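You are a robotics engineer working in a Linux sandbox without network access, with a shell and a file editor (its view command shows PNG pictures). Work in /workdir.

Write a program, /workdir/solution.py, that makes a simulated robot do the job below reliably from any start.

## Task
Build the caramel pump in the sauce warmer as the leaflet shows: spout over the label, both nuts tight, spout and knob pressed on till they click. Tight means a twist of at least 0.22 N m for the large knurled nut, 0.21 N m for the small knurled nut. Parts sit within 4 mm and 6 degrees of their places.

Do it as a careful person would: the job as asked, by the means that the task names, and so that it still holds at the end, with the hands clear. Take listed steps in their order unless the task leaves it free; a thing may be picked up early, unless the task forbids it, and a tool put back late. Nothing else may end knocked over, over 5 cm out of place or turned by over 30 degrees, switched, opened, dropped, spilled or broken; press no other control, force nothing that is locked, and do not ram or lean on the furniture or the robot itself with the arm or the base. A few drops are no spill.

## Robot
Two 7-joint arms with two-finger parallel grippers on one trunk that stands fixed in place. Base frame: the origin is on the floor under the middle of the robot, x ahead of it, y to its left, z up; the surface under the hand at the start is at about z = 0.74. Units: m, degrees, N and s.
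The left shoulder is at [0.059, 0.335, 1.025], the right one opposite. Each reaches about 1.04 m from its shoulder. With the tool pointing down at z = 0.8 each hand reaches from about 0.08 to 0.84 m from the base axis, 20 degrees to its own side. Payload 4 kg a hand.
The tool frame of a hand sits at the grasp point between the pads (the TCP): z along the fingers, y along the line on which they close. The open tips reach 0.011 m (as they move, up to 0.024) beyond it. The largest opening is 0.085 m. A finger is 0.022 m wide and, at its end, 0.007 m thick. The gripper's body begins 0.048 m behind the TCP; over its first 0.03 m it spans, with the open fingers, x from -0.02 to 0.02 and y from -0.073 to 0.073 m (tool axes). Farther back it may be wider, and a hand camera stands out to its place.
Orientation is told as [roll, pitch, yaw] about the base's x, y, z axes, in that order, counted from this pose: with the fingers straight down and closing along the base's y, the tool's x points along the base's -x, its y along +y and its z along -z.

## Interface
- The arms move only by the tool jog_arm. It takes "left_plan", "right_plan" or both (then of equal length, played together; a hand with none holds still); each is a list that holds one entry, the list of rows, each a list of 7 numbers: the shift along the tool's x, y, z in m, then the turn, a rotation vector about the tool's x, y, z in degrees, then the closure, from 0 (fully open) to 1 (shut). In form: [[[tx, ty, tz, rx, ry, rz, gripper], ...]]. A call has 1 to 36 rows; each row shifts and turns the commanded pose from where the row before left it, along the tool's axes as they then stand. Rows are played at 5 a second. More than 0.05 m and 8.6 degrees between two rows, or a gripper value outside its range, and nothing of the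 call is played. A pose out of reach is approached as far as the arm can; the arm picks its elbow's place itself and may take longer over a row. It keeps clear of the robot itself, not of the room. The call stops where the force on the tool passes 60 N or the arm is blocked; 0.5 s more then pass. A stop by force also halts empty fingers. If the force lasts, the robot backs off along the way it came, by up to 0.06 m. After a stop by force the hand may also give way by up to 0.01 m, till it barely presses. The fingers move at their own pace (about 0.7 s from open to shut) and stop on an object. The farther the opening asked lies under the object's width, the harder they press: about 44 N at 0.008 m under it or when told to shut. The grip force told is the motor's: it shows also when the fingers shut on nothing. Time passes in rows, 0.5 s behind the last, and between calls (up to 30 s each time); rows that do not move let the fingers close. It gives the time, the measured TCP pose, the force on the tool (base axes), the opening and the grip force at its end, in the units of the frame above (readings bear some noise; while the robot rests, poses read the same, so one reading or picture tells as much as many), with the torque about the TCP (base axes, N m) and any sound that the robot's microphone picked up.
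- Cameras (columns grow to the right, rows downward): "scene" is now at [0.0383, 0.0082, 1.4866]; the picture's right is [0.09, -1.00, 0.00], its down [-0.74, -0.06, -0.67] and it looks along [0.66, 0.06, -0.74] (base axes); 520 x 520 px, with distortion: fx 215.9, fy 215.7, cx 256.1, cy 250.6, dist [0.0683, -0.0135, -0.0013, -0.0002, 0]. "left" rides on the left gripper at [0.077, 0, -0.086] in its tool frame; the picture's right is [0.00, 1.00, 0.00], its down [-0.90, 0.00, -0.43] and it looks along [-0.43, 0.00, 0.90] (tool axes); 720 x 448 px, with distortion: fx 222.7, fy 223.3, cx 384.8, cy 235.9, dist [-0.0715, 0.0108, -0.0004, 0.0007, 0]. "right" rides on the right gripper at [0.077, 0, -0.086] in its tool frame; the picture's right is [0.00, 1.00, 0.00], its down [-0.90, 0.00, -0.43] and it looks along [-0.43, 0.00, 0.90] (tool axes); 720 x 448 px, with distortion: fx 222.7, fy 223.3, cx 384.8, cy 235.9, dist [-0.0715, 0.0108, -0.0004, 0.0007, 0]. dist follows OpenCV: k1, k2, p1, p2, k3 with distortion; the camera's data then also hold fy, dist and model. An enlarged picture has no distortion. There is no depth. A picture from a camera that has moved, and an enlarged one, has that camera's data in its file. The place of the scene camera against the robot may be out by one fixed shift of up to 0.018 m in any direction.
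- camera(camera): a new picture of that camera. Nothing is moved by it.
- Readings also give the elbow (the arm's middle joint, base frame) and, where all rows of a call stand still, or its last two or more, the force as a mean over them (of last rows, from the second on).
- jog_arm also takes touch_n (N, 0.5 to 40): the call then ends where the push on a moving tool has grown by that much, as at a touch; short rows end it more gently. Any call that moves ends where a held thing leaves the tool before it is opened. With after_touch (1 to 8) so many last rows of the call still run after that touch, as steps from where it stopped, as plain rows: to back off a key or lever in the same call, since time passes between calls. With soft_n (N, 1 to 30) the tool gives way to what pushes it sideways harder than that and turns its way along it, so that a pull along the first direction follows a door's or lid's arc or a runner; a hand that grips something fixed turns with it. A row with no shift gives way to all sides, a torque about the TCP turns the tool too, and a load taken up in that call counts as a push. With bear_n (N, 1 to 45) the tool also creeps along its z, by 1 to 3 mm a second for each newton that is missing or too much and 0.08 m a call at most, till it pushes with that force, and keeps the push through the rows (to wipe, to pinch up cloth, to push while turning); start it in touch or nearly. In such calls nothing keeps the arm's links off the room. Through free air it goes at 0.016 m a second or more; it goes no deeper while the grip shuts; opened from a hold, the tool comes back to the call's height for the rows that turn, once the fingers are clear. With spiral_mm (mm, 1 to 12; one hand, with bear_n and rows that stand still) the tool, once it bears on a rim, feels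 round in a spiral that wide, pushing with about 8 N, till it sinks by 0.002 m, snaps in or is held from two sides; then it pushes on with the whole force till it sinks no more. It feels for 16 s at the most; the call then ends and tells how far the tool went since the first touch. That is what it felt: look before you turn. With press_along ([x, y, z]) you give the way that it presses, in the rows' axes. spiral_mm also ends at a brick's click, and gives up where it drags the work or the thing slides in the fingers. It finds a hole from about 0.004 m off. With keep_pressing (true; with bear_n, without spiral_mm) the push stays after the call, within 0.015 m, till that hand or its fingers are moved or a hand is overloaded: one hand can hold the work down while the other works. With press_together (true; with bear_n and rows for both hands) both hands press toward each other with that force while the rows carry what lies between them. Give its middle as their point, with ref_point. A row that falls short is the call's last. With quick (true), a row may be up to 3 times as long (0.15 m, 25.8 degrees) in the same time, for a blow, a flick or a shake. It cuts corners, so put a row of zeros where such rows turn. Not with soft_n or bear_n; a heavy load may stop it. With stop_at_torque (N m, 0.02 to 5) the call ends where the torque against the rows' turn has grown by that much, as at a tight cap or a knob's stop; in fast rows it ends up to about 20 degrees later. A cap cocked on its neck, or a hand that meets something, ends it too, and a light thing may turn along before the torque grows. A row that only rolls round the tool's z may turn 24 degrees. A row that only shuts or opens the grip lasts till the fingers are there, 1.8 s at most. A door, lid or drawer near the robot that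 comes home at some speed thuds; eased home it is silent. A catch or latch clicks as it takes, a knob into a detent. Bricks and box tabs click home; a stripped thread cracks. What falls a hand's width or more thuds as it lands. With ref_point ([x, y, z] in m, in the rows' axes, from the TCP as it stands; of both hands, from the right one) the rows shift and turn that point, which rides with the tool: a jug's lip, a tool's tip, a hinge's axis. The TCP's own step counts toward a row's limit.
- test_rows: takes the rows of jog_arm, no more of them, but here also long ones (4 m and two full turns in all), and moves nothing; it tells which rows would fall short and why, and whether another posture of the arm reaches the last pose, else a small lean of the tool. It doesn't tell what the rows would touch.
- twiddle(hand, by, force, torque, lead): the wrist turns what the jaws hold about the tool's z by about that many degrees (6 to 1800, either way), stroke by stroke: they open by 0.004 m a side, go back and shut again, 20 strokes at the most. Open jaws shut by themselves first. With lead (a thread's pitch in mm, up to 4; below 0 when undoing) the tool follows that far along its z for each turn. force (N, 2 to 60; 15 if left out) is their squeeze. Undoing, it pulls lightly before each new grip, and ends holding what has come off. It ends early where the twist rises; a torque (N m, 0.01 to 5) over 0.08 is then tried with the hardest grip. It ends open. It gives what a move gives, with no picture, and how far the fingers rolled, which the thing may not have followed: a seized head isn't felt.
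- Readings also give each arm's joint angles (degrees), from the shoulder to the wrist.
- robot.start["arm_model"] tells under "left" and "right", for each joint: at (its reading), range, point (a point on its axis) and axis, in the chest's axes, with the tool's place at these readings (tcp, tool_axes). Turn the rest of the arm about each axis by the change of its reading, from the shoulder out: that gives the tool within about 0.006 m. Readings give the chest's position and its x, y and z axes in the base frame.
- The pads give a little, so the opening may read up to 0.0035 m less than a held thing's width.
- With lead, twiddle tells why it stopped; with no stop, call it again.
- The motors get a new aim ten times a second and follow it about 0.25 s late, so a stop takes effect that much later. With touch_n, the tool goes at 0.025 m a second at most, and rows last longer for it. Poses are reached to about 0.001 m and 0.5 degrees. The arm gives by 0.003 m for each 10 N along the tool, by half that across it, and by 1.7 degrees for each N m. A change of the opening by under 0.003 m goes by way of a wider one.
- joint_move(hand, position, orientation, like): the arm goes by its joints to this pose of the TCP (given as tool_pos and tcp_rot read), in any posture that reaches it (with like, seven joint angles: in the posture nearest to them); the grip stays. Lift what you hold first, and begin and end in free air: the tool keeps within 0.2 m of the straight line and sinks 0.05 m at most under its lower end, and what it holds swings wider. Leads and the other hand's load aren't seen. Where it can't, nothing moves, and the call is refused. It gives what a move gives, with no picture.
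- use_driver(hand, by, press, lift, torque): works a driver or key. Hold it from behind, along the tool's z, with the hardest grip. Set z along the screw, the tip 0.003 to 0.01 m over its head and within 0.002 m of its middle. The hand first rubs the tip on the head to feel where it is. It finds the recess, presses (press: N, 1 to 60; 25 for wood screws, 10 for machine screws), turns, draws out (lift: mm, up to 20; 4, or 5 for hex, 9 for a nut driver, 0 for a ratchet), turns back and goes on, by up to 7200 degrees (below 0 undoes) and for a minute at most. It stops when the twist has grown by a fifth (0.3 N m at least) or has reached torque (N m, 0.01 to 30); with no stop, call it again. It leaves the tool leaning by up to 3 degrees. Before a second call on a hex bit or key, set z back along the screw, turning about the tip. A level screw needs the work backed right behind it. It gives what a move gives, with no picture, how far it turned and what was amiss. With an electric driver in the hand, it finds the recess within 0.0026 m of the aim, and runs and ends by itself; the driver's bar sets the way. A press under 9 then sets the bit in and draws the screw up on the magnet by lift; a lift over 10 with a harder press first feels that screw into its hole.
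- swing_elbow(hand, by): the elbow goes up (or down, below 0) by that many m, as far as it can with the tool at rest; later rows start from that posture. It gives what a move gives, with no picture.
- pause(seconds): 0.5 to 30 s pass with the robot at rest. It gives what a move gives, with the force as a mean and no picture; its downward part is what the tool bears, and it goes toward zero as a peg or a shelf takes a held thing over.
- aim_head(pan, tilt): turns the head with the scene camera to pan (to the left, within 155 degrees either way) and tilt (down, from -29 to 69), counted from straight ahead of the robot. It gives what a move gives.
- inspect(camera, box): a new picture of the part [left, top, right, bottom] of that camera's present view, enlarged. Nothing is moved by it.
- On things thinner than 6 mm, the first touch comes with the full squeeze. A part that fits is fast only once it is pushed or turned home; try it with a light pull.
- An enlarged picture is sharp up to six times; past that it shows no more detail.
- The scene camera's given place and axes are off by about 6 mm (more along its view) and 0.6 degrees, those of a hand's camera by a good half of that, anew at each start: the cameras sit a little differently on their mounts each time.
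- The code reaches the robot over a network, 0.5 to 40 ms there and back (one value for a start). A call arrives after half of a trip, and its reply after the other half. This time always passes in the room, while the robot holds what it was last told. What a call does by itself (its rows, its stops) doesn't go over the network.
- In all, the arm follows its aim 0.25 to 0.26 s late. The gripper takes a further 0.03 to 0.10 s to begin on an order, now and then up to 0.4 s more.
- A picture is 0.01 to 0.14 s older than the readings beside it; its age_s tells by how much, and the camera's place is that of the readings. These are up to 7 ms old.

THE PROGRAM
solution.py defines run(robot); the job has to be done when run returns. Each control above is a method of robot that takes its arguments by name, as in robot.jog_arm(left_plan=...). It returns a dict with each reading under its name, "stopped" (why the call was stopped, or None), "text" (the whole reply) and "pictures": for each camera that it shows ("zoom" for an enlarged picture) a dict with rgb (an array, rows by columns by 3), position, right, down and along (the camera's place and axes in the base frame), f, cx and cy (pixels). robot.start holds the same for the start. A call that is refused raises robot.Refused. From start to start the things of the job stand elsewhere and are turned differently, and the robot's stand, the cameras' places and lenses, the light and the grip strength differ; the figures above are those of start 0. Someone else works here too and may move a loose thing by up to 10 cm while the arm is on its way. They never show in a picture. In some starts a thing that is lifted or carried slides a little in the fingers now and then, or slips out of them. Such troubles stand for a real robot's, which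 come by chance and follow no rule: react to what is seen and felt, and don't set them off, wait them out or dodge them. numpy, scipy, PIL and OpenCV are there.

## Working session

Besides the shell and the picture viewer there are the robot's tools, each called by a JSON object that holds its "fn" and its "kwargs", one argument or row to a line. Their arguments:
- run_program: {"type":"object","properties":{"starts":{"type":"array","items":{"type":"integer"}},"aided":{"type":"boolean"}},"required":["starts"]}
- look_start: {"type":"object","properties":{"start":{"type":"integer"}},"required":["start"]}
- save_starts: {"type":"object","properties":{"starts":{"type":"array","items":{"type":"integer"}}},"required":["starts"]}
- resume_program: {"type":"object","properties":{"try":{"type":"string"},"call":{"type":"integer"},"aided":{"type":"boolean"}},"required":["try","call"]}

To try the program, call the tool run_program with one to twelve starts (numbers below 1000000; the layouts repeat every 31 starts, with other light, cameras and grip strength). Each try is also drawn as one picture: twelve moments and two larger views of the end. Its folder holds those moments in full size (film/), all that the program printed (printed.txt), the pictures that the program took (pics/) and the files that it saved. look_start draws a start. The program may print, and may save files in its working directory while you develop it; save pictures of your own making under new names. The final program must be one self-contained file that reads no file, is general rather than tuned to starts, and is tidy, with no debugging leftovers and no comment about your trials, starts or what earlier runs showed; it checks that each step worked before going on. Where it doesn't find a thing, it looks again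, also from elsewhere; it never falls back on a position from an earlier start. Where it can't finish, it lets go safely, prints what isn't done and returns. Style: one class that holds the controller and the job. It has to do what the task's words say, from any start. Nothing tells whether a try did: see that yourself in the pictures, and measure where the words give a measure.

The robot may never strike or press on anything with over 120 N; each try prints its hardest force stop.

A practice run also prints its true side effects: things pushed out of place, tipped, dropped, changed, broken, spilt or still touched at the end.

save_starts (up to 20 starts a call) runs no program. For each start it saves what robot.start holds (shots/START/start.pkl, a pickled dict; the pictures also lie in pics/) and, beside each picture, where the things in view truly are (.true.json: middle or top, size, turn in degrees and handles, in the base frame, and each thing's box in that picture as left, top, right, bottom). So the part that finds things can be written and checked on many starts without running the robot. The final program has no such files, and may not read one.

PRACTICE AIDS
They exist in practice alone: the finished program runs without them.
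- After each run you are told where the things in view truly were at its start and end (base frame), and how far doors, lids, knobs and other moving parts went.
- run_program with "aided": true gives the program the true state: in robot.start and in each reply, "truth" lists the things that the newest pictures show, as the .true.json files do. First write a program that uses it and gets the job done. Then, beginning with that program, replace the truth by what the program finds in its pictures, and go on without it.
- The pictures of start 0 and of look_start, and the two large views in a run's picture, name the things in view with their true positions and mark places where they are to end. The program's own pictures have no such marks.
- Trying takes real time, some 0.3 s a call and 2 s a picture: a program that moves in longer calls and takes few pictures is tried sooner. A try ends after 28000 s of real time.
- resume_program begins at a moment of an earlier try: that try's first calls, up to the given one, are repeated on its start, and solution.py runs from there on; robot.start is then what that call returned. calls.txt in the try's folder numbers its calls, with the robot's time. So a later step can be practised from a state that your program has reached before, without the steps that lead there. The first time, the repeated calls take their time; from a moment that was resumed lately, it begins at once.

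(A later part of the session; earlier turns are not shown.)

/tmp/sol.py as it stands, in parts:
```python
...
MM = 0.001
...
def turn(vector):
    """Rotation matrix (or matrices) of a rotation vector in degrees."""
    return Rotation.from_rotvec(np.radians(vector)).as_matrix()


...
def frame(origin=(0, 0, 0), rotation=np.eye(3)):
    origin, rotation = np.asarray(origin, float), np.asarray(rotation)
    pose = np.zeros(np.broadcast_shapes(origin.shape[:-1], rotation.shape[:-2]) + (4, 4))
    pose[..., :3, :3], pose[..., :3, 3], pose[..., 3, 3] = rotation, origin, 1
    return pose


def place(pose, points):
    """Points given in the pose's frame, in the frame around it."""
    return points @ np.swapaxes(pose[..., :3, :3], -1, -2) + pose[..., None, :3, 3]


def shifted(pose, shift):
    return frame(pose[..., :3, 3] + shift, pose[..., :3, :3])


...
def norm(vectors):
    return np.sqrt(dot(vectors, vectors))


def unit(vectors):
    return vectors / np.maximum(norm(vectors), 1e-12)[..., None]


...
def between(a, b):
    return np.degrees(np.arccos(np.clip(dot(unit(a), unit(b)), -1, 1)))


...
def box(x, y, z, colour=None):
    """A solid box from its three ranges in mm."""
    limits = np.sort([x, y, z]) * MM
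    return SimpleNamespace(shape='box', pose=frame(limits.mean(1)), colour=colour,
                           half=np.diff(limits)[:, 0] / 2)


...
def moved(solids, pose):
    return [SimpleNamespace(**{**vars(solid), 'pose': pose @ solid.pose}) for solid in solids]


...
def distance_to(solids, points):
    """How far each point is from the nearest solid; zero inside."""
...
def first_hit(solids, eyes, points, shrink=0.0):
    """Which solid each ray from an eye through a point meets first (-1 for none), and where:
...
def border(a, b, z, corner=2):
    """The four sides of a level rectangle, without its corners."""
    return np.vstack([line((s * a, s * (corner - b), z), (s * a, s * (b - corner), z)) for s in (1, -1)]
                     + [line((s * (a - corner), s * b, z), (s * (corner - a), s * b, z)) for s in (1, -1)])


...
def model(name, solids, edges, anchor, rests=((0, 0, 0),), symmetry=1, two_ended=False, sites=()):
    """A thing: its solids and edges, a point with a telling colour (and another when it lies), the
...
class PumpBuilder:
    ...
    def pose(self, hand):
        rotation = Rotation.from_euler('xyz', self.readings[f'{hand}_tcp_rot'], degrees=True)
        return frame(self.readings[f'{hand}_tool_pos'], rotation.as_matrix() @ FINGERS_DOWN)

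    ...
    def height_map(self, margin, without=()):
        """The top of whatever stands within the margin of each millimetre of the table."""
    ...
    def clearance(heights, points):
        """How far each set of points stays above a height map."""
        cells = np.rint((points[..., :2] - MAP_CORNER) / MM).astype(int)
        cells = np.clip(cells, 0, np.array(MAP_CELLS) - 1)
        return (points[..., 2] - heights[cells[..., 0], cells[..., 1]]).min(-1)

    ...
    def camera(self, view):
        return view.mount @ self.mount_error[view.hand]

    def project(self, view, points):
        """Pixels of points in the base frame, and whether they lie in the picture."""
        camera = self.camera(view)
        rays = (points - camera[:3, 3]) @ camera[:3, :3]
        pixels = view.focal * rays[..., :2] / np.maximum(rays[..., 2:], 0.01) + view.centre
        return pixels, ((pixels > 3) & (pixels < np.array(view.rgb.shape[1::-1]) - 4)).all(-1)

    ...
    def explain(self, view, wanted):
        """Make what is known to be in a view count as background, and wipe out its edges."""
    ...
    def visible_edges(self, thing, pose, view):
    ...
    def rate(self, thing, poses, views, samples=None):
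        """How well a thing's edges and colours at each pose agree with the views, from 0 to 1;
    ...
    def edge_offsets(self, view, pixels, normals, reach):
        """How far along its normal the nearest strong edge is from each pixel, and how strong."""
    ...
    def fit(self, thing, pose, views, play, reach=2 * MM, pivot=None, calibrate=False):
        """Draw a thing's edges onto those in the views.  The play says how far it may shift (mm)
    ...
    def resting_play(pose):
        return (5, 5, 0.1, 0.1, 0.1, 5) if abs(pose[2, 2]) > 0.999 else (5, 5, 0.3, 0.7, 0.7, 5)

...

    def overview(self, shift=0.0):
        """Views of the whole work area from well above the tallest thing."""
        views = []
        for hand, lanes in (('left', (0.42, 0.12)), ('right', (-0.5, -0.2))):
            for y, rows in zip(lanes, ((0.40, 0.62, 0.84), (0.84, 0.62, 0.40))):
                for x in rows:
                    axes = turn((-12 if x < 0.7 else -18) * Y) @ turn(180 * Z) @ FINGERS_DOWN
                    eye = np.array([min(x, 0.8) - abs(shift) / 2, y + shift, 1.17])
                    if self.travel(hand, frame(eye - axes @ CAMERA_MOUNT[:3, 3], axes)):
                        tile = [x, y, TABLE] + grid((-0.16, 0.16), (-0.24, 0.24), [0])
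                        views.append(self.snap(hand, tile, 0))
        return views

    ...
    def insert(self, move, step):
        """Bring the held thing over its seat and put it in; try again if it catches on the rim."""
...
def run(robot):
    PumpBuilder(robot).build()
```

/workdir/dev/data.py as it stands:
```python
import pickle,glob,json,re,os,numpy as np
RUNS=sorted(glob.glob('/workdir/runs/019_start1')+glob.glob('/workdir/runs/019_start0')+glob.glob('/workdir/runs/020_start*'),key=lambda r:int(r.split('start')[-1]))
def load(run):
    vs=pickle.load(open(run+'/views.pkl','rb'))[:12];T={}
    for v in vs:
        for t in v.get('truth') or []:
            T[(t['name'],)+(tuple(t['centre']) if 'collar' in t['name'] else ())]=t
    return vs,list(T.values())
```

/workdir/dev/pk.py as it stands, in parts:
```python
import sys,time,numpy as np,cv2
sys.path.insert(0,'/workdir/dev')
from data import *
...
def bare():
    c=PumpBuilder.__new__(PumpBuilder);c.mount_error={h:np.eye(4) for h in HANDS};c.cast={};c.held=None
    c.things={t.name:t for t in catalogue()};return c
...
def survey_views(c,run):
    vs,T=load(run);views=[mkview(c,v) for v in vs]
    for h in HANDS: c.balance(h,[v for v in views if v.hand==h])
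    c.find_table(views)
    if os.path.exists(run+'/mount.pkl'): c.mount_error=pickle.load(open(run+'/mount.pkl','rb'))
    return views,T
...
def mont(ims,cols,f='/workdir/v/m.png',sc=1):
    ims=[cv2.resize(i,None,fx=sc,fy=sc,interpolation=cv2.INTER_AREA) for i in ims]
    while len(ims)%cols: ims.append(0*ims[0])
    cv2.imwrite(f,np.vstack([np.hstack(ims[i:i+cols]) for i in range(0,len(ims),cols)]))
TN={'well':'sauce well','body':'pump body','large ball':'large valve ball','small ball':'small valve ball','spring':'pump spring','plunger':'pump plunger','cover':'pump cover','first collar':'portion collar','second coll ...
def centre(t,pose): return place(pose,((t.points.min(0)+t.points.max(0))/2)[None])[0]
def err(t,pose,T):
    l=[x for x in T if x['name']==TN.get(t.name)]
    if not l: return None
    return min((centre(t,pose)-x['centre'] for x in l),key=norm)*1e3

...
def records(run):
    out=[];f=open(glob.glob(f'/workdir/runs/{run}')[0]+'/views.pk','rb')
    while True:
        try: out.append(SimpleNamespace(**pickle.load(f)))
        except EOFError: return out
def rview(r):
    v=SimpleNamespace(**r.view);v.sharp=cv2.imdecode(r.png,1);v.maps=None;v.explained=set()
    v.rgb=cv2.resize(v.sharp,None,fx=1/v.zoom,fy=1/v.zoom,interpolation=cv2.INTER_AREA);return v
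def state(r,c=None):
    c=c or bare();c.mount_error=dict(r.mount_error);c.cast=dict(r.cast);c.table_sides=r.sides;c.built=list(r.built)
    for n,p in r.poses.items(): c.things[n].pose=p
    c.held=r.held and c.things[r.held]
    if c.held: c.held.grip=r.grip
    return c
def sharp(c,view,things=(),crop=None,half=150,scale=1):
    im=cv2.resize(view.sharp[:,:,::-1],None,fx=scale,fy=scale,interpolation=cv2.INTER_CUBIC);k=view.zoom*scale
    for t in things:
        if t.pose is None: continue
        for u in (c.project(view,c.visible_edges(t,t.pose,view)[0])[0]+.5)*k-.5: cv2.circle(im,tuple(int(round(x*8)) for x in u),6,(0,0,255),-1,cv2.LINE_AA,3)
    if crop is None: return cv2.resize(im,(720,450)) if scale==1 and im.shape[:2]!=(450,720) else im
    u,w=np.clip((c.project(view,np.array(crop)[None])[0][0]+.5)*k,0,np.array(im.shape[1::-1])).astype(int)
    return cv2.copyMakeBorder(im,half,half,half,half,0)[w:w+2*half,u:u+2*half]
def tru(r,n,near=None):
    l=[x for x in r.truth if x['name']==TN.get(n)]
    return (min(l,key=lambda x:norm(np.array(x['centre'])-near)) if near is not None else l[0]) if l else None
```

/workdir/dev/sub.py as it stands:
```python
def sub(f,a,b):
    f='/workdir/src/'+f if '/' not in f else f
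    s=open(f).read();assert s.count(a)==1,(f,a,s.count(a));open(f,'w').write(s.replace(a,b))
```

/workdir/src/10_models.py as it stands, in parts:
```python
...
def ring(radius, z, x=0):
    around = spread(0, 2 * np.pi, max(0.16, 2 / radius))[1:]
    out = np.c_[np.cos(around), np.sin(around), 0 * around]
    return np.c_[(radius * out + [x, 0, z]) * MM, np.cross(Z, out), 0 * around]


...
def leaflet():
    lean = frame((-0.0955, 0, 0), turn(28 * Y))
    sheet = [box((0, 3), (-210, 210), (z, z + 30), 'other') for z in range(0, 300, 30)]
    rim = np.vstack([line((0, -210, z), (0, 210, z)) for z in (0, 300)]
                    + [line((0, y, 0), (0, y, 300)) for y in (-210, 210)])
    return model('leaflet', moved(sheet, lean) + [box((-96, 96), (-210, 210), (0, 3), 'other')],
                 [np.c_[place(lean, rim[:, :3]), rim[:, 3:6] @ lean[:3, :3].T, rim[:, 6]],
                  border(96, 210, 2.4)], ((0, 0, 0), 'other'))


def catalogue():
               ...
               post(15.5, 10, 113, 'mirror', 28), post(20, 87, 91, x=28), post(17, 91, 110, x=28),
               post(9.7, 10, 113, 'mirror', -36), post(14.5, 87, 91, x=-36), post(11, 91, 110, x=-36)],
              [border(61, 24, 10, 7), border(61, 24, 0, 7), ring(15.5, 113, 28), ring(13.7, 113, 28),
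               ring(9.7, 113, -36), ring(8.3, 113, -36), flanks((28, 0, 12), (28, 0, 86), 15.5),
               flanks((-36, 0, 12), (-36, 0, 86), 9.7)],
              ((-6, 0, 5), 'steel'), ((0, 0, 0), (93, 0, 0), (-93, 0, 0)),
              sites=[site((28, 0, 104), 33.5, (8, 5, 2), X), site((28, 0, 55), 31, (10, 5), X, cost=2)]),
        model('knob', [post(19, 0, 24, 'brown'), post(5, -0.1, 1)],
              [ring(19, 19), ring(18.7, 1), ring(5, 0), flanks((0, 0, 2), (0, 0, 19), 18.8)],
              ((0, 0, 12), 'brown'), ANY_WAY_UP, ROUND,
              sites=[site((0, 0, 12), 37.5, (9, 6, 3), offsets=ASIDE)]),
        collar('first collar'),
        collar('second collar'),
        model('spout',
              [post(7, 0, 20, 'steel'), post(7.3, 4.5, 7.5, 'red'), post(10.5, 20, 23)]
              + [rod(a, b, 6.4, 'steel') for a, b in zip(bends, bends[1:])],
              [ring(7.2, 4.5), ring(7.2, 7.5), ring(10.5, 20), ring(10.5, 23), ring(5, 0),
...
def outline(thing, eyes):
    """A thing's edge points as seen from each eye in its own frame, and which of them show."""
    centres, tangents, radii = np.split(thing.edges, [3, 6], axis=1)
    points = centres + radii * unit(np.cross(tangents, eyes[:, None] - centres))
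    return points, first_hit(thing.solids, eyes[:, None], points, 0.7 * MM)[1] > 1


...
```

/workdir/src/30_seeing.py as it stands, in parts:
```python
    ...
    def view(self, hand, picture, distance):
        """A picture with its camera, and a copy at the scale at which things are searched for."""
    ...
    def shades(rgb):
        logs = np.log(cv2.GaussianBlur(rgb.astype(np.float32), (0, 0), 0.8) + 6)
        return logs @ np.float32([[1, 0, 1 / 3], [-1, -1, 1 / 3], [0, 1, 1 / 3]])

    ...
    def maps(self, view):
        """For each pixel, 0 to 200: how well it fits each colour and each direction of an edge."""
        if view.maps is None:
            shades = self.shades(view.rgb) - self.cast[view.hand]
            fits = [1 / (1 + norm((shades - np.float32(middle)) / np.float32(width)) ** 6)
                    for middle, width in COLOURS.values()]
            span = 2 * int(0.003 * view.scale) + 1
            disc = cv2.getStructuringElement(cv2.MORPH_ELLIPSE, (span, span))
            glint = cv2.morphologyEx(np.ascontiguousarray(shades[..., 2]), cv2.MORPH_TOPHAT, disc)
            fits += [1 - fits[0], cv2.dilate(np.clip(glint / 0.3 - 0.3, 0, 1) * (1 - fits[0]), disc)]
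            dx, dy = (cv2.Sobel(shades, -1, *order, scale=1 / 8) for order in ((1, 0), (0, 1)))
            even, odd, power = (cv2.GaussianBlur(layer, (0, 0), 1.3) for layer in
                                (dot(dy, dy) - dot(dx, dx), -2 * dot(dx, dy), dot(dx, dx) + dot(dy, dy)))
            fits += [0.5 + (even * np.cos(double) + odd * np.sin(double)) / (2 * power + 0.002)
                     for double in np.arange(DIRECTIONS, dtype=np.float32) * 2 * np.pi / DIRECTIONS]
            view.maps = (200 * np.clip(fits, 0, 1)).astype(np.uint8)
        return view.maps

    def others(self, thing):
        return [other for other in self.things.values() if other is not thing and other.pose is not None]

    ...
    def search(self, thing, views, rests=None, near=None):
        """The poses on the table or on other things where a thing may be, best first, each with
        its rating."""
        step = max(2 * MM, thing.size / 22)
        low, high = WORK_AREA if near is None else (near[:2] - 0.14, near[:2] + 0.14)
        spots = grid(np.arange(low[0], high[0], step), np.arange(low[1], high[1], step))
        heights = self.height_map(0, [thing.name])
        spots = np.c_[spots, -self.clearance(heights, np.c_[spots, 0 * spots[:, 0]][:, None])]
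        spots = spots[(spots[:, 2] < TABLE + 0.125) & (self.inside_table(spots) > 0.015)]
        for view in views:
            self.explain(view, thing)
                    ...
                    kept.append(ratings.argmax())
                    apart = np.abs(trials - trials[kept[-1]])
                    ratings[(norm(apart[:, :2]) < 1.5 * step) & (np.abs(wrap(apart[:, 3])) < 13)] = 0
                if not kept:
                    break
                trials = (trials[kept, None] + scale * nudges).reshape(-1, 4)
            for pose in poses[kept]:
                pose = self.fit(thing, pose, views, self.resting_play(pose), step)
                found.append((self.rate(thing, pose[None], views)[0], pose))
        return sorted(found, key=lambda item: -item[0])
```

View /workdir/v/m.png

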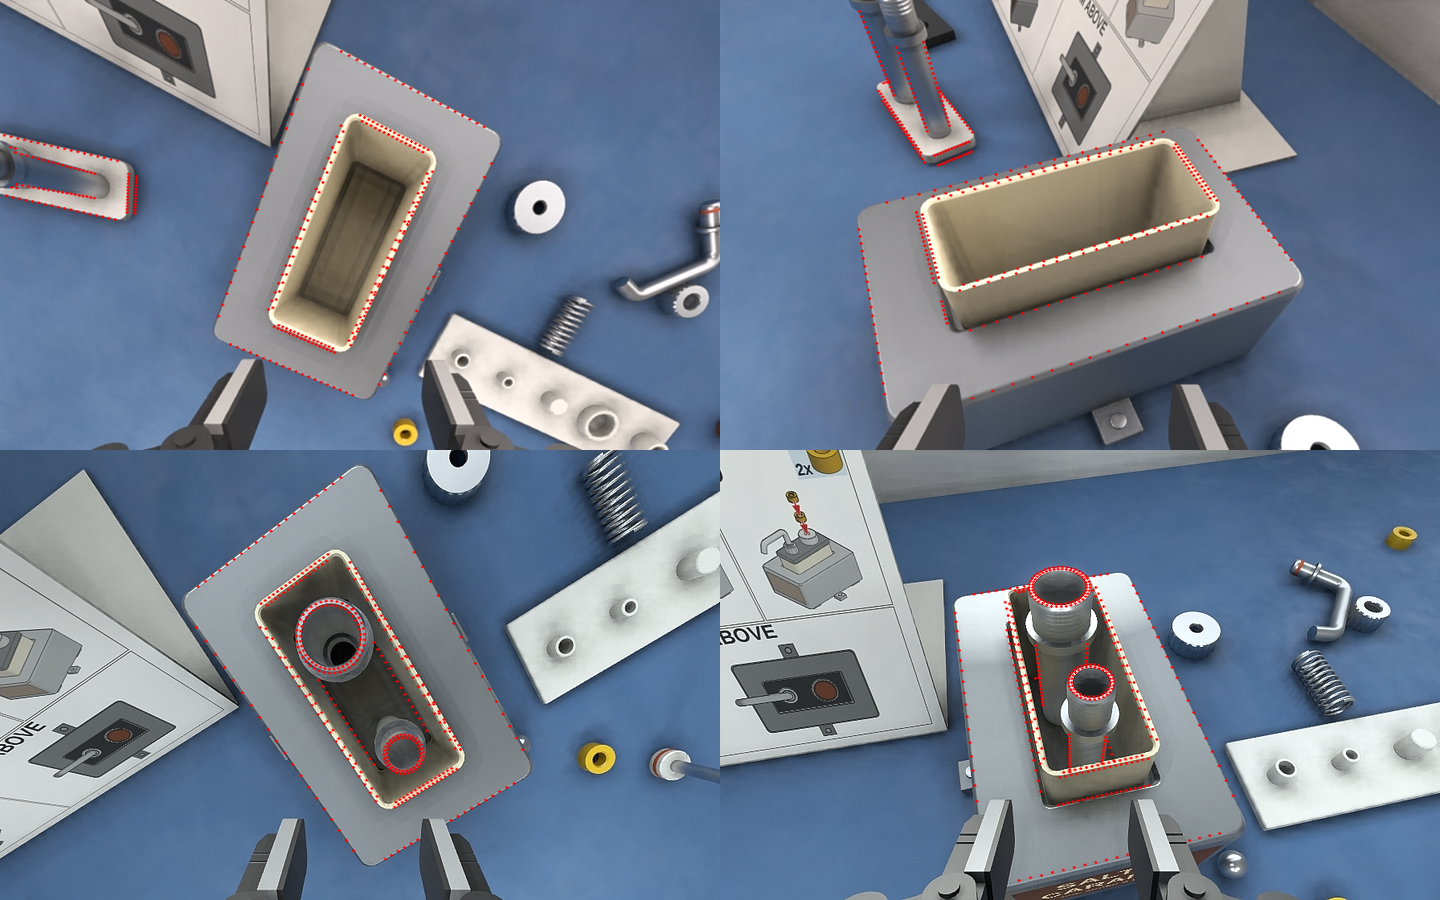

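```bash
cd /workdir/dev && cat > /tmp/a.py <<'E'
import sys;sys.path.insert(0,'/workdir/dev')
from pk import *
ims=[]
for run in('021_start0','021_start3','021_start5','021_start22'):
  for r in records(run):
    if 'study' not in r.tag and 'pick' not in r.tag and 'overview' not in r.tag: continue
    for n in('large ball','small ball'):
        x=tru(r,n)
        if not x or ('overview' in r.tag and (run!='021_start3' or n[0]!='l' or r.n>30)) or ('overview' not in r.tag and norm(r.points-x['centre'])>.01): continue
        c=state(r);c.cast=c.cast or records(run)[-1].cast;v=rview(r);t=c.things[n];o=c.things['small ball' if n[0]=='l' else 'large ball'];t.pose=o.pose=None
        if not c.project(v,np.array([x['centre']]))[1][0]: continue
        c.explain(v,t);p=frame(np.array(x['centre'])-t.centre);rr=[]
        for b in(o,t):
            q=c.fit(b,frame(p[:3,3]),[v],c.resting_play(p));rr.append(c.rate(b,q[None],[v])[0])
        t.pose=q
        k=5.5/(v.scale*v.zoom/1000)
        im=np.hstack([sharp(c,v,l,x['centre'],90,k) for l in([],[t])]);cv2.putText(im,f'{run[9:]} {r.n} {n[0]} {rr[1]:.2f} o{rr[0]:.2f} {err(t,q,r.truth)[:2].round(1)}',(2,12),0,.45,(0,255,255));ims.append(im)
mont(ims,4)
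E
python3 /tmp/a.py
```

```text
(no output)
```

View /workdir/v/m.png

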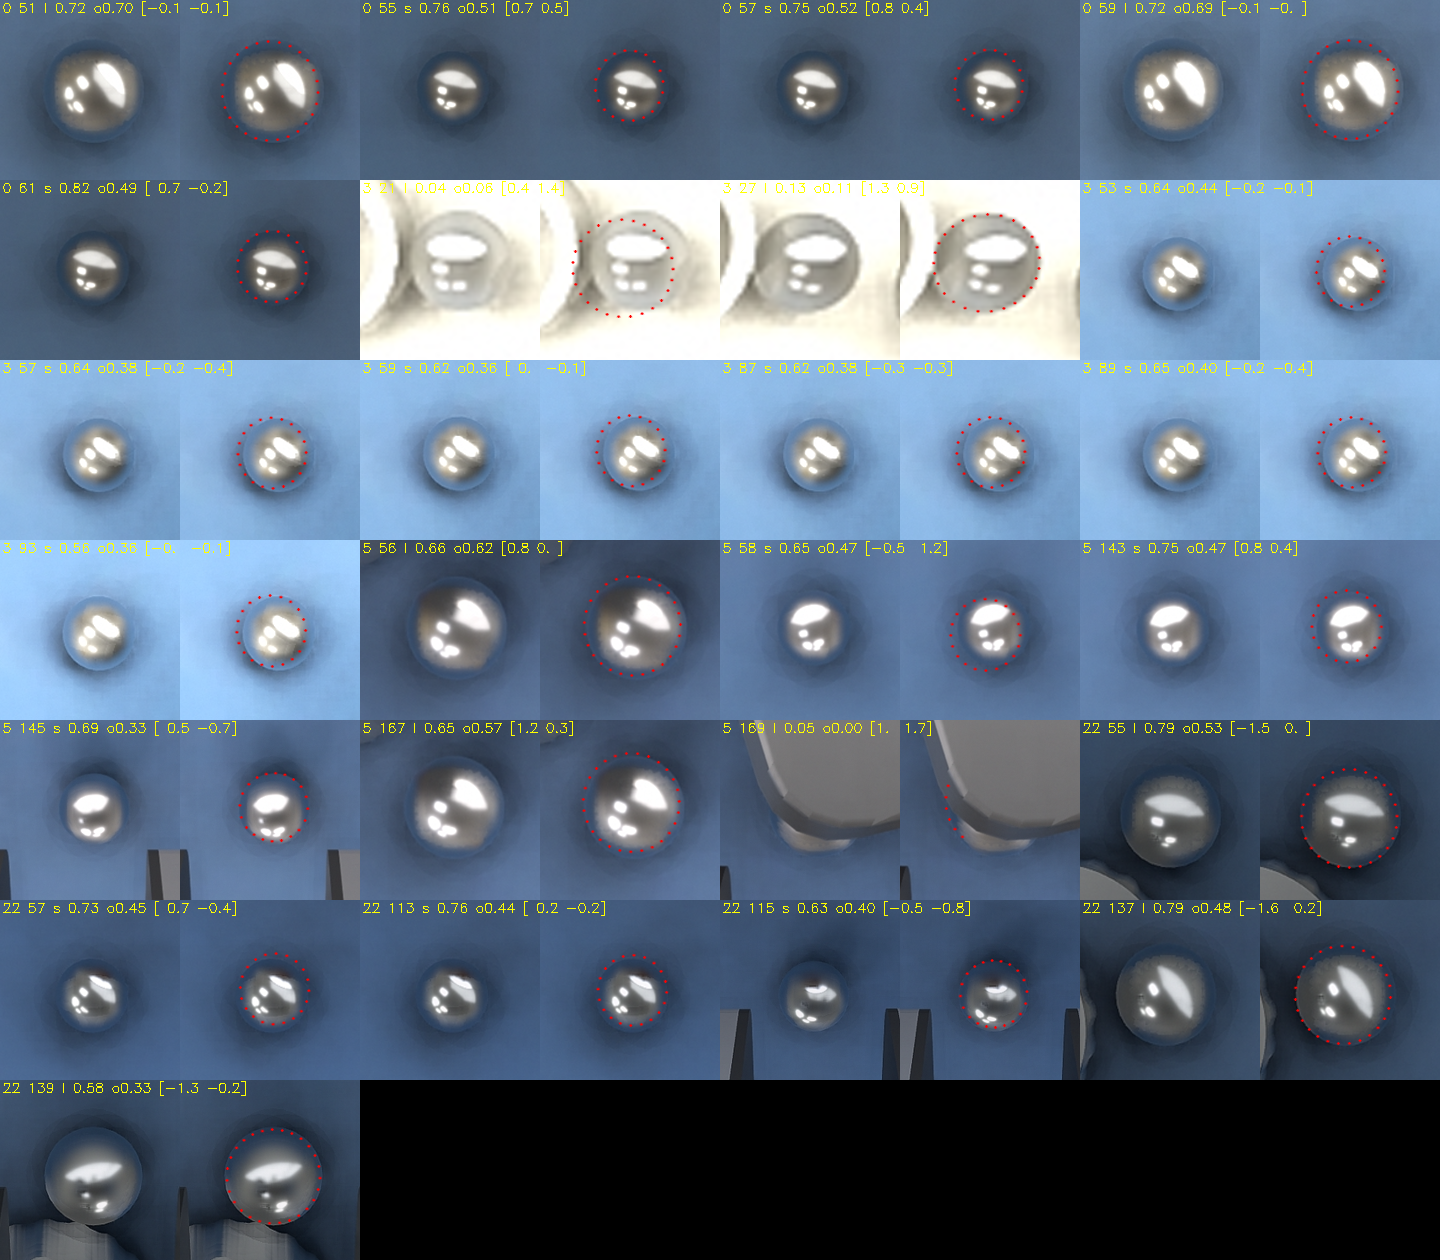

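```bash
cd /workdir/dev && python3 - <<'E'
from sub import sub
# highlights keep their contrast
sub('30_seeing.py','''            span = 2 * int(0.003 * view.scale) + 1
''','''            shades[..., 2] -= np.log(290 - cv2.GaussianBlur(np.float32(view.rgb).mean(2), (0, 0), 0.8))
            shades[..., 2] *= 0.7
            span = 2 * int(0.003 * view.scale) + 1
''')
sub('30_seeing.py','''                found.append((self.rate(thing, pose[None], views)[0], pose))
        return sorted(found, key=lambda item: -item[0])
''','''                found.append(self.lead(thing, pose, views))
        return sorted(found, key=lambda lead: -lead.worth)

    def lead(self, thing, pose, views):
        """A pose with its rating, and its worth against the thing's other poses: the more edges it
        accounts for, the better."""
        inner = place(pose, (thing.points[::5] + thing.centre) / 2)
        taken = distance_to([s for other in self.others(thing) for s in moved(other.solids, other.pose)], inner)
        rating = self.rate(thing, pose[None], views)[0] * (1 - 0.8 * np.mean(taken == 0))
        edges = outline(thing, thing.centre + 0.3 * pose[None, 2, :3])[1].sum()
        return SimpleNamespace(pose=pose, rating=rating, worth=rating * edges ** 0.4)

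    def leaning(self, thing, pose, views):
        """The best pose near this one in which a thing leans on whatever is under it."""
        heights, chance = self.height_map(0, [thing.name]), np.random.default_rng(0)
        poses = pose[None]
        for scale in (1, 0.6, 0.35, 0.2):
            poses = poses[chance.integers(len(poses), size=700)]
            centres = place(poses, thing.centre[None])[:, 0]
            shifts, leans = chance.normal(0, scale, (2, len(poses), 3))
            poses = (frame(centres + shifts * (0.003 + thing.size / 20), turn(leans * [13, 13, 6]))
                     @ frame(-centres) @ poses)
            poses = shifted(poses, -self.clearance(heights, place(poses, thing.points))[:, None] * Z)
            poses = poses[np.argsort(-self.rate(thing, poses, views, 150))[:10]]
        leads = [self.lead(thing, self.fit(thing, pose, views, (2, 2, 1.5, 3, 3, 3)), views) for pose in poses[:3]]
        return max(leads, key=lambda lead: lead.rating)
''')
sub('30_seeing.py','''"""The poses on the table or on other things where a thing may be, best first, each with
        its rating."""''','''"""Leads on where a thing may be, on the table or on other things, best first."""''')
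sub('10_models.py',"[ring(19, 19), ring(18.7, 1), ring(5, 0), flanks","[ring(19, 19), ring(18.7, 1), ring(5, 0), ring(4.5, 0), flanks")
sub('10_models.py',"moved(sheet, lean) + [box((-96, 96), (-210, 210), (0, 3), 'other')],","moved(sheet, lean)\n                 + [box((-96, 96), (-210, 210), (0, 3), 'other'), box((40, 80), (-150, 150), (3, 230))],")
E
cat > p1.py <<'E'
from pk import *
sel=sys.argv[1:]
def sets():
    for run in RUNS:
        if sel and run.split('start')[-1] not in sel: continue
        c=bare();views,T=survey_views(c,run);yield run,c,views,T
    for run in sorted(glob.glob('/workdir/runs/*/views.pk')):
        run=run.split('/')[-2]
        if run not in sel: continue
        R=records(run);i=next(i for i,r in enumerate(R) if 'calibrate' not in r.tag and 'overview' not in r.tag)
        c=state(R[i]);T={}
        for r in R[:i]:
            for t in r.truth: T[(t['name'],)+(tuple(t['centre']) if 'collar' in t['name'] else ())]=t
        for n,t in c.things.items():
            if n!='warmer': t.pose=None
        yield run,c,[rview(r) for r in R[:i]],list(T.values())
for run,c,views,T in sets():
    line=run[-8:];t1=time.process_time()
    for t in c.things.values():
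        if t.pose is not None: continue
        f=c.search(t,views,None if t.name in('spring','plunger','spout') else t.rests[:1])
        if f:
            t.pose=f[0].pose;sec=[l.rating for l in f if norm(centre(t,l.pose)-centre(t,t.pose))>0.012];e=err(t,t.pose,T)
            line+=f' |{t.name[0]+t.name[-3:]} {f[0].rating*100:.0f}/{max(sec+[0])*100:.0f}'+(f' ERR{norm(e):.0f}' if e is not None and norm(e[:2])>3.5 else '')
        else: line+=f' |{t.name} NONE'
    print(line,'%.0fs'%(time.process_time()-t1),flush=True)
E
(python3 p1.py 0 1 5 13 19 20 26 33 021_start3 > /tmp/a.txt 2>&1 &); python3 p1.py 35 39 43 45 46 65 021_start22 021_start0 >/tmp/b.txt 2>&1; sleep 25; cat /tmp/a.txt /tmp/b.txt
```

```text
9_start0 |llet 81/55 |wmer 86/37 |dard 90/30 |well 75/41 |cver 82/0 |body 91/38 |knob 83/0 |flar 91/76 |slar 76/0 |sout 55/20 |pger 86/55 |lnut 91/38 |snut 73/22 |sing 77/12 |lall 53/41 |sall 55/40 34s
9_start1 |llet 91/57 |wmer 84/37 |dard 85/39 |well 76/42 |cver 83/12 |body 85/31 |knob 73/0 |flar 92/0 |slar 48/19 |sout 61/18 |pger 79/34 |lnut 85/0 |snut 76/29 |sing 51/11 |lall 58/22 |sall 34/27 ERR533 33s
0_start5 |llet 90/50 |wmer 74/43 |dard 90/40 |well 71/34 |cver 83/37 |body 90/39 |knob 88/0 |flar 92/91 |slar 91/0 |sout 58/17 |pger 87/59 |lnut 90/51 |snut 71/0 |sing 52/27 |lall 58/36 |sall 61/33 34s
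_start13 |llet 93/64 |wmer 73/32 |dard 86/35 |well 64/0 |cver 81/40 |body 85/46 |knob 79/0 |flar 88/78 |slar 79/0 |sout 59/20 |pger 75/40 |lnut 85/0 |snut 73/34 |sing 64/19 |lall 54/37 |sall 66/33 35s
_start19 |llet 93/56 |wmer 82/45 |dard 86/39 |well 78/0 |cver 83/31 |body 89/43 |knob 86/0 |flar 92/89 |slar 89/0 |sout 53/25 |pger 89/60 |lnut 84/47 |snut 76/16 |sing 49/22 |lall 60/0 |sall 42/32 34s
_start20 |llet 96/67 |wmer 87/48 |dard 90/40 |well 78/0 |cver 85/34 |body 91/0 |knob 82/0 |flar 92/89 |slar 89/0 |sout 63/18 |pger 60/58 ERR91 |lnut 84/49 |snut 75/24 |sing 81/22 |lall 50/42 |sall 63/34 33s
_start26 |llet 87/83 |wmer 83/43 |dard 90/30 |well 71/0 |cver 71/28 |body 64/40 |knob 84/0 |flar 93/87 |slar 88/0 |sout 56/23 |pger 58/31 |lnut 85/36 |snut 68/50 |sing 85/3 |lall 51/34 |sall 58/0 36s
_start33 |llet 95/56 |wmer 83/43 |dard 89/36 |well 79/36 |cver 83/28 |body 84/0 |knob 81/0 |flar 91/89 |slar 89/0 |sout 55/24 |pger 80/50 |lnut 86/46 |snut 84/40 |sing 61/17 |lall 41/28 |sall 53/34 31s
1_start3 |llet 87/56 |dard 73/31 |well 48/22 |cver 84/31 |body 83/0 |knob 77/0 |flar 69/66 |slar 66/0 |sout 54/17 |pger 65/32 |lnut 70/0 |snut 61/31 |sing 65/12 |lall 51/50 |sall 61/38 115s
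_start35 |llet 84/51 ERR4 |wmer 82/47 |dard 87/39 |well 70/38 |cver 81/36 |body 89/36 |knob 82/0 |flar 92/81 |slar 81/21 |sout 56/17 |pger 85/51 |lnut 81/45 |snut 76/33 |sing 52/10 |lall 57/34 |sall 46/33 36s
_start39 |llet 95/72 |wmer 86/46 |dard 84/30 |well 71/36 |cver 85/35 |body 88/46 |knob 79/0 |flar 83/81 |slar 82/22 |sout 41/11 |pger 91/42 |lnut 89/33 |snut 73/26 |sing 50/24 |lall 58/42 |sall 59/45 33s
_start43 |llet 89/60 |wmer 82/37 |dard 87/29 |well 73/30 |cver 82/36 |body 91/33 |knob 81/0 |flar 92/88 |slar 88/0 |sout 51/15 |pger 87/32 |lnut 86/36 |snut 69/31 |sing 35/8 |lall 62/30 |sall 63/31 36s
_start45 |llet 82/55 |wmer 85/46 |dard 89/31 |well 49/26 |cver 83/40 |body 87/0 |knob 83/0 |flar 89/88 |slar 89/0 |sout 60/19 |pger 88/29 |lnut 83/36 |snut 85/43 |sing 74/24 |lall 46/44 ERR178 |sall 45/40 ERR173 37s
_start46 |llet 96/52 |wmer 85/37 |dard 90/33 |well 60/0 |cver 83/27 |body 92/26 |knob 86/0 |flar 91/89 |slar 89/0 |sout 69/27 |pger 73/54 |lnut 83/59 |snut 78/14 |sing 72/15 |lall 66/40 |sall 69/34 34s
_start65 |llet 89/64 |wmer 87/47 |dard 86/30 |well 80/52 |cver 84/34 |body 86/0 |knob 82/0 |flar 88/87 |slar 88/0 |sout 59/23 |pger 89/66 |lnut 86/43 |snut 75/54 |sing 48/24 |lall 45/43 |sall 69/27 35s
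1_start0 |llet 80/63 |dard 89/29 |well 77/31 |cver 78/0 |body 90/38 |knob 79/0 |flar 83/82 |slar 82/0 |sout 51/22 |pger 72/37 |lnut 90/33 |snut 69/0 |sing 85/25 |lall 58/22 |sall 48/30 94s
_start22 |llet 92/54 |dard 82/38 |well 71/43 |cver 77/28 |body 82/0 |knob 80/0 |flar 92/88 |slar 88/0 |sout 58/11 |pger 63/48 |lnut 84/0 |snut 77/45 |sing 45/25 |lall 49/42 |sall 59/25 120s
```

```bash
cd /workdir/dev && cat > /tmp/a.py <<'E'
import sys;sys.path.insert(0,'/workdir/dev')
from pk import *
ims=[]
for run,n,k in(('020_start20','plunger',10),('020_start45','large ball',14),('019_start1','small ball',15)):
    run='/workdir/runs/'+run
    c=bare();views,T=survey_views(c,run);P=pickle.load(open(run+'/poses.pkl','rb'))
    for m in list(c.things)[:k]: c.things[m].pose=P[m]
    t=c.things[n];f=c.search(t,views)
    for l in f[:5]: print(round(l.rating,2),round(l.worth,2),err(t,l.pose,T),l.pose[:3,2],l.pose[:3,3])
    x=[x for x in T if x['name']==TN[n]][0]
    for p in [l.pose for l in f[:2]]+[frame(np.array(x['centre'])-t.centre)]:
        t.pose=p;vs=sorted(views,key=lambda v:-len(c.visible_edges(t,p,v)[0]))[:2]
        for v in vs: ims.append(sharp(c,v,[t],centre(t,p),110,2))
mont(ims,6)
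E
python3 /tmp/a.py
```

```text
0.6 5.14 [ -2.78 -71.42  56.72] [0. 0. 1.] [ 0.58 -0.21  0.76]
0.58 4.77 [-0.75 -0.54 -0.15] [-0.99 -0.07 -0.13] [ 0.62 -0.14  0.75]
0.58 4.74 [-0.63 -0.76 -0.18] [-0.99 -0.08 -0.13] [ 0.62 -0.14  0.75]
0.44 3.66 [-0.23 -3.04 -0.24] [-0.99 -0.   -0.12] [ 0.62 -0.15  0.75]
0.34 2.91 [  -2.97 -173.44   60.9 ] [0. 0. 1.] [ 0.58 -0.32  0.77]
0.46 1.71 [ -69.13 -163.83  -12.  ] [-0. -0.  1.] [ 0.59 -0.23  0.74]
0.44 1.66 [0.11 0.52 0.07] [0. 0. 1.] [ 0.66 -0.07  0.75]
0.36 1.36 [ -71.8  -162.14  -12.  ] [-0.  0.  1.] [ 0.59 -0.23  0.74]
0.35 1.32 [ -65.97 -163.06  -12.  ] [-0. -0.  1.] [ 0.59 -0.23  0.74]
0.2 0.75 [ -70.61 -158.1   -12.  ] [-0.  0.  1.] [ 0.59 -0.23  0.74]
0.34 1.14 [232.   479.99   0.51] [0. 0. 1.] [ 0.66 -0.03  0.75]
0.22 0.74 [-1.23  0.56  0.6 ] [-0.  0.  1.] [ 0.43 -0.51  0.75]
0.22 0.73 [231.94 317.25   0.55] [0. 0. 1.] [ 0.66 -0.19  0.75]
0.18 0.59 [177.42 650.59 -11.5 ] [0. 0. 1.] [0.61 0.14 0.74]
0.07 0.22 [328.16 458.65  68.67] [-0. -0.  1.] [ 0.76 -0.05  0.82]
```

View /workdir/v/m.png

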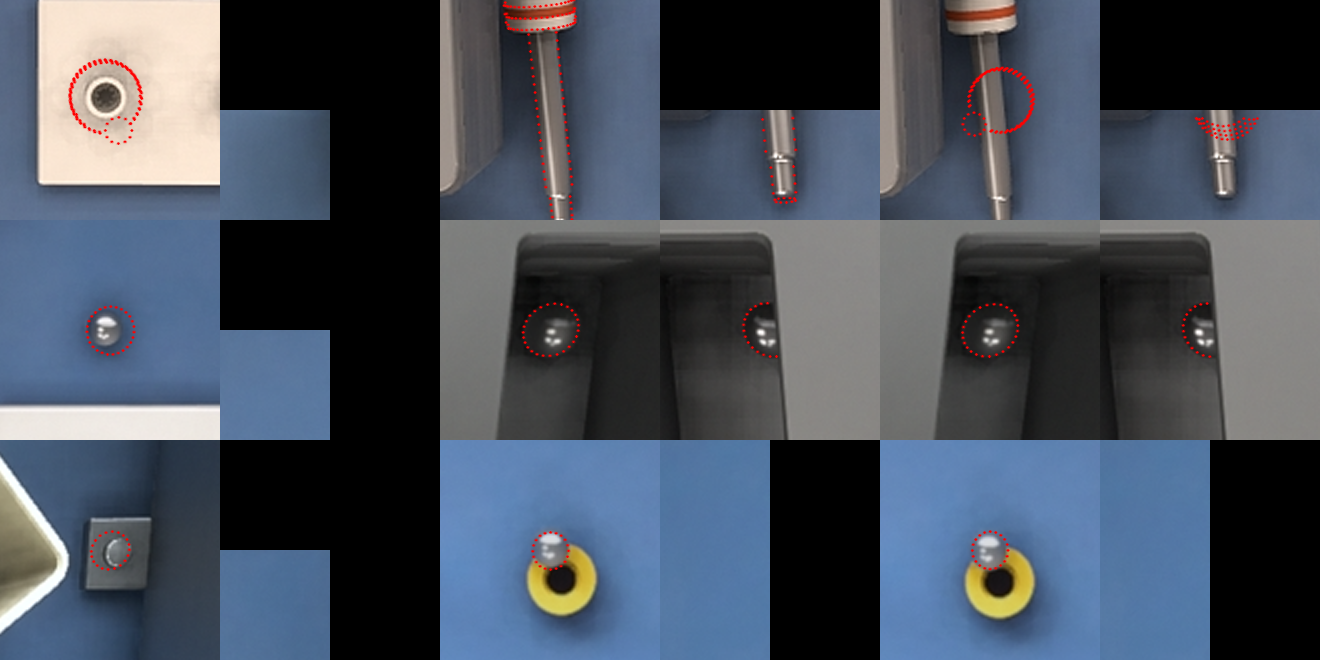

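```bash
cd /workdir/dev && cat > /tmp/a.py <<'E'
import sys;sys.path.insert(0,'/workdir/dev')
from pk import *
ims=[]
def at(e,y): e=e.copy();e[:,1]+=y*MM;return e
tab=model('tab',[box((-12,12),(65,90),(0,3))],[at(ring(4.7,6.5),s*79) for s in(-1,1)]+[at(border(12,11,4,1),s*79) for s in(-1,1)]+[at(border(12,11,0,1),s*79) for s in(-1,1)],((0,0,0),'steel'))
for run in('021_start0','021_start5','021_start22'):
  R=records(run);last=R[-1]
  for r in R:
    if 'overview' in r.tag: continue
    c=state(r);c.mount_error=last.mount_error;w=c.things['warmer'];w.pose=last.poses['warmer'];v=rview(r);tab.pose=w.pose
    for s in(-1,1):
        p=place(w.pose,np.array([[0,s*.079,.007]]));e=c.camera(v)[:3,3]-p[0]
        if c.project(v,p)[1][0] and first_hit(moved(w.solids[:5],w.pose)+v.own,p[0]+e,p)[0][0]<0 and between(e,Z)>30 and len(ims)<12:
            w.pose=None;k=5/(v.scale*v.zoom/1000);ims.append(np.hstack([sharp(c,v,l,p[0],110,k) for l in([],[tab])]));w.pose=tab.pose
mont(ims,3)
E
python3 /tmp/a.py
```

```text
(no output)
```

View /workdir/v/m.png

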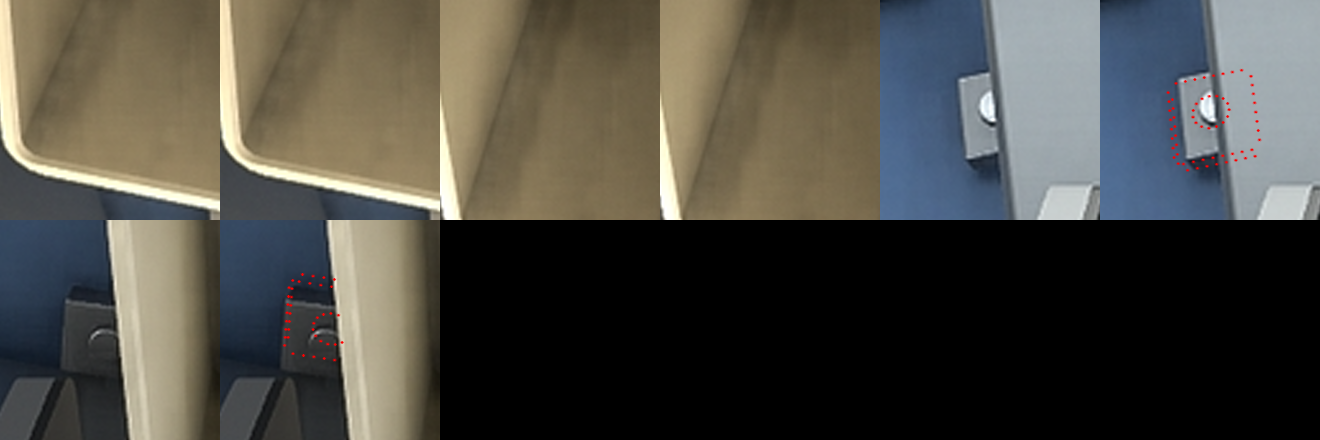

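```bash
cd /workdir/dev && cat > /tmp/a.py <<'E'
import sys;sys.path.insert(0,'/workdir/dev')
from pk import *
ims=[]
def mk(e): return model('tab',[box((-1,1),(-1,1),(-1,0))],[e],((0,0,0),'steel'))
for run in('021_start0','021_start5','021_start22','021_start3'):
  R=records(run);r=R[21];c=state(r);vs=[rview(x) for x in R[:21]];w=c.things['warmer'];W=w.pose;w.solids=w.solids[:5]
  for s in(-1,1):
    o=[]
    for nm,t in [(f'r{q}',mk(ring(q,0))) for q in(3.5,4,4.5)]+[(f'b{q}',mk(np.vstack([line((q,-8,0),(q,8,0)),line((-q,-8,0),(-q,8,0)),line((-q,s*10,0),(q,s*10,0))]))) for q in(10,11)]:
        best=None
        for z in(4,7,10):
            p=W@frame([0,s*.078,z*MM])
            for _ in range(2): p=c.fit(t,p,vs,(1,3,3,.01,.01,.01),1.5*MM,np.zeros(3))
            sc=[]
            for v in vs:
                P,Tn=c.visible_edges(t,p,v)
                if len(P)<4: continue
                px=c.project(v,P)[0];n=unit(c.project(v,P+1e-4*Tn)[0]-px)[:,::-1]*[1,-1];off,st=c.edge_offsets(v,px,n,2.5);sc+=list(st*np.exp(-off**2))
            if not best or np.mean(sc)>best[0]: best=np.mean(sc),p
        o.append(f'{nm} {best[0]:.2f} {((np.linalg.inv(W)@best[1])[:3,3]*1e3).round(1)}')
    print(run,s,*o)
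E
python3 /tmp/a.py 2>&1 | grep -v Warn
```

```text
021_start0 -1 r3.5 0.45 [ -0.2 -77.4  11.1] r4 0.80 [ -0.3 -76.9  10.8] r4.5 0.81 [ -0.2 -76.6  10.3] b10 0.70 [  1.5 -76.4   7.8] b11 0.69 [  0.8 -77.3   3.6]
021_start0 1 r3.5 0.59 [-0.3 77.5  7.2] r4 0.64 [ 0.4 77.  10.4] r4.5 0.79 [ 0.3 76.8  3.8] b10 0.56 [ 1.3 76.3  9.1] b11 0.65 [-0.  76.4  8.6]
021_start5 -1 r3.5 0.52 [ -0.3 -75.9   7.3] r4 0.66 [  0.2 -76.7  11. ] r4.5 0.81 [  1.  -75.6   5.2] b10 0.67 [  2.2 -76.3   7.6] b11 0.64 [ -0.4 -76.3   7.7]
021_start5 1 r3.5 0.62 [-0.3 77.2 10.2] r4 0.74 [ 0.6 76.7  9.5] r4.5 0.84 [ 0.8 76.4  8.5] b10 0.68 [ 2.1 76.4  7.5] b11 0.72 [-0.2 76.4  7.6]
021_start22 -1 r3.5 0.58 [ -0.4 -76.7   7.6] r4 0.65 [  0.3 -77.    9.1] r4.5 0.77 [  0.2 -77.    9.8] b10 0.70 [  2.1 -76.8   6.8] b11 0.68 [ -0.5 -76.8   6.9]
021_start22 1 r3.5 0.49 [-0.4 76.9  8.9] r4 0.59 [ 0.2 76.9 10. ] r4.5 0.73 [ 0.4 76.7  9.7] b10 0.72 [-1.8 76.6  7.1] b11 0.68 [ 0.1 76.6  7.4]
021_start3 -1 r3.5 0.55 [ -0.3 -76.5   5.4] r4 0.63 [  0.6 -77.   10.3] r4.5 0.79 [  0.7 -76.8   9.1] b10 0.58 [  2.3 -76.5   6.6] b11 0.55 [ -0.  -76.4   7.4]
021_start3 1 r3.5 0.89 [-0.4 77.   8.8] r4 0.85 [-0.1 77.1  9.6] r4.5 0.74 [ 0.4 76.7  5.5] b10 0.67 [ 0.4 77.3  2.4] b11 0.80 [-0.4 76.3  6.6]
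```

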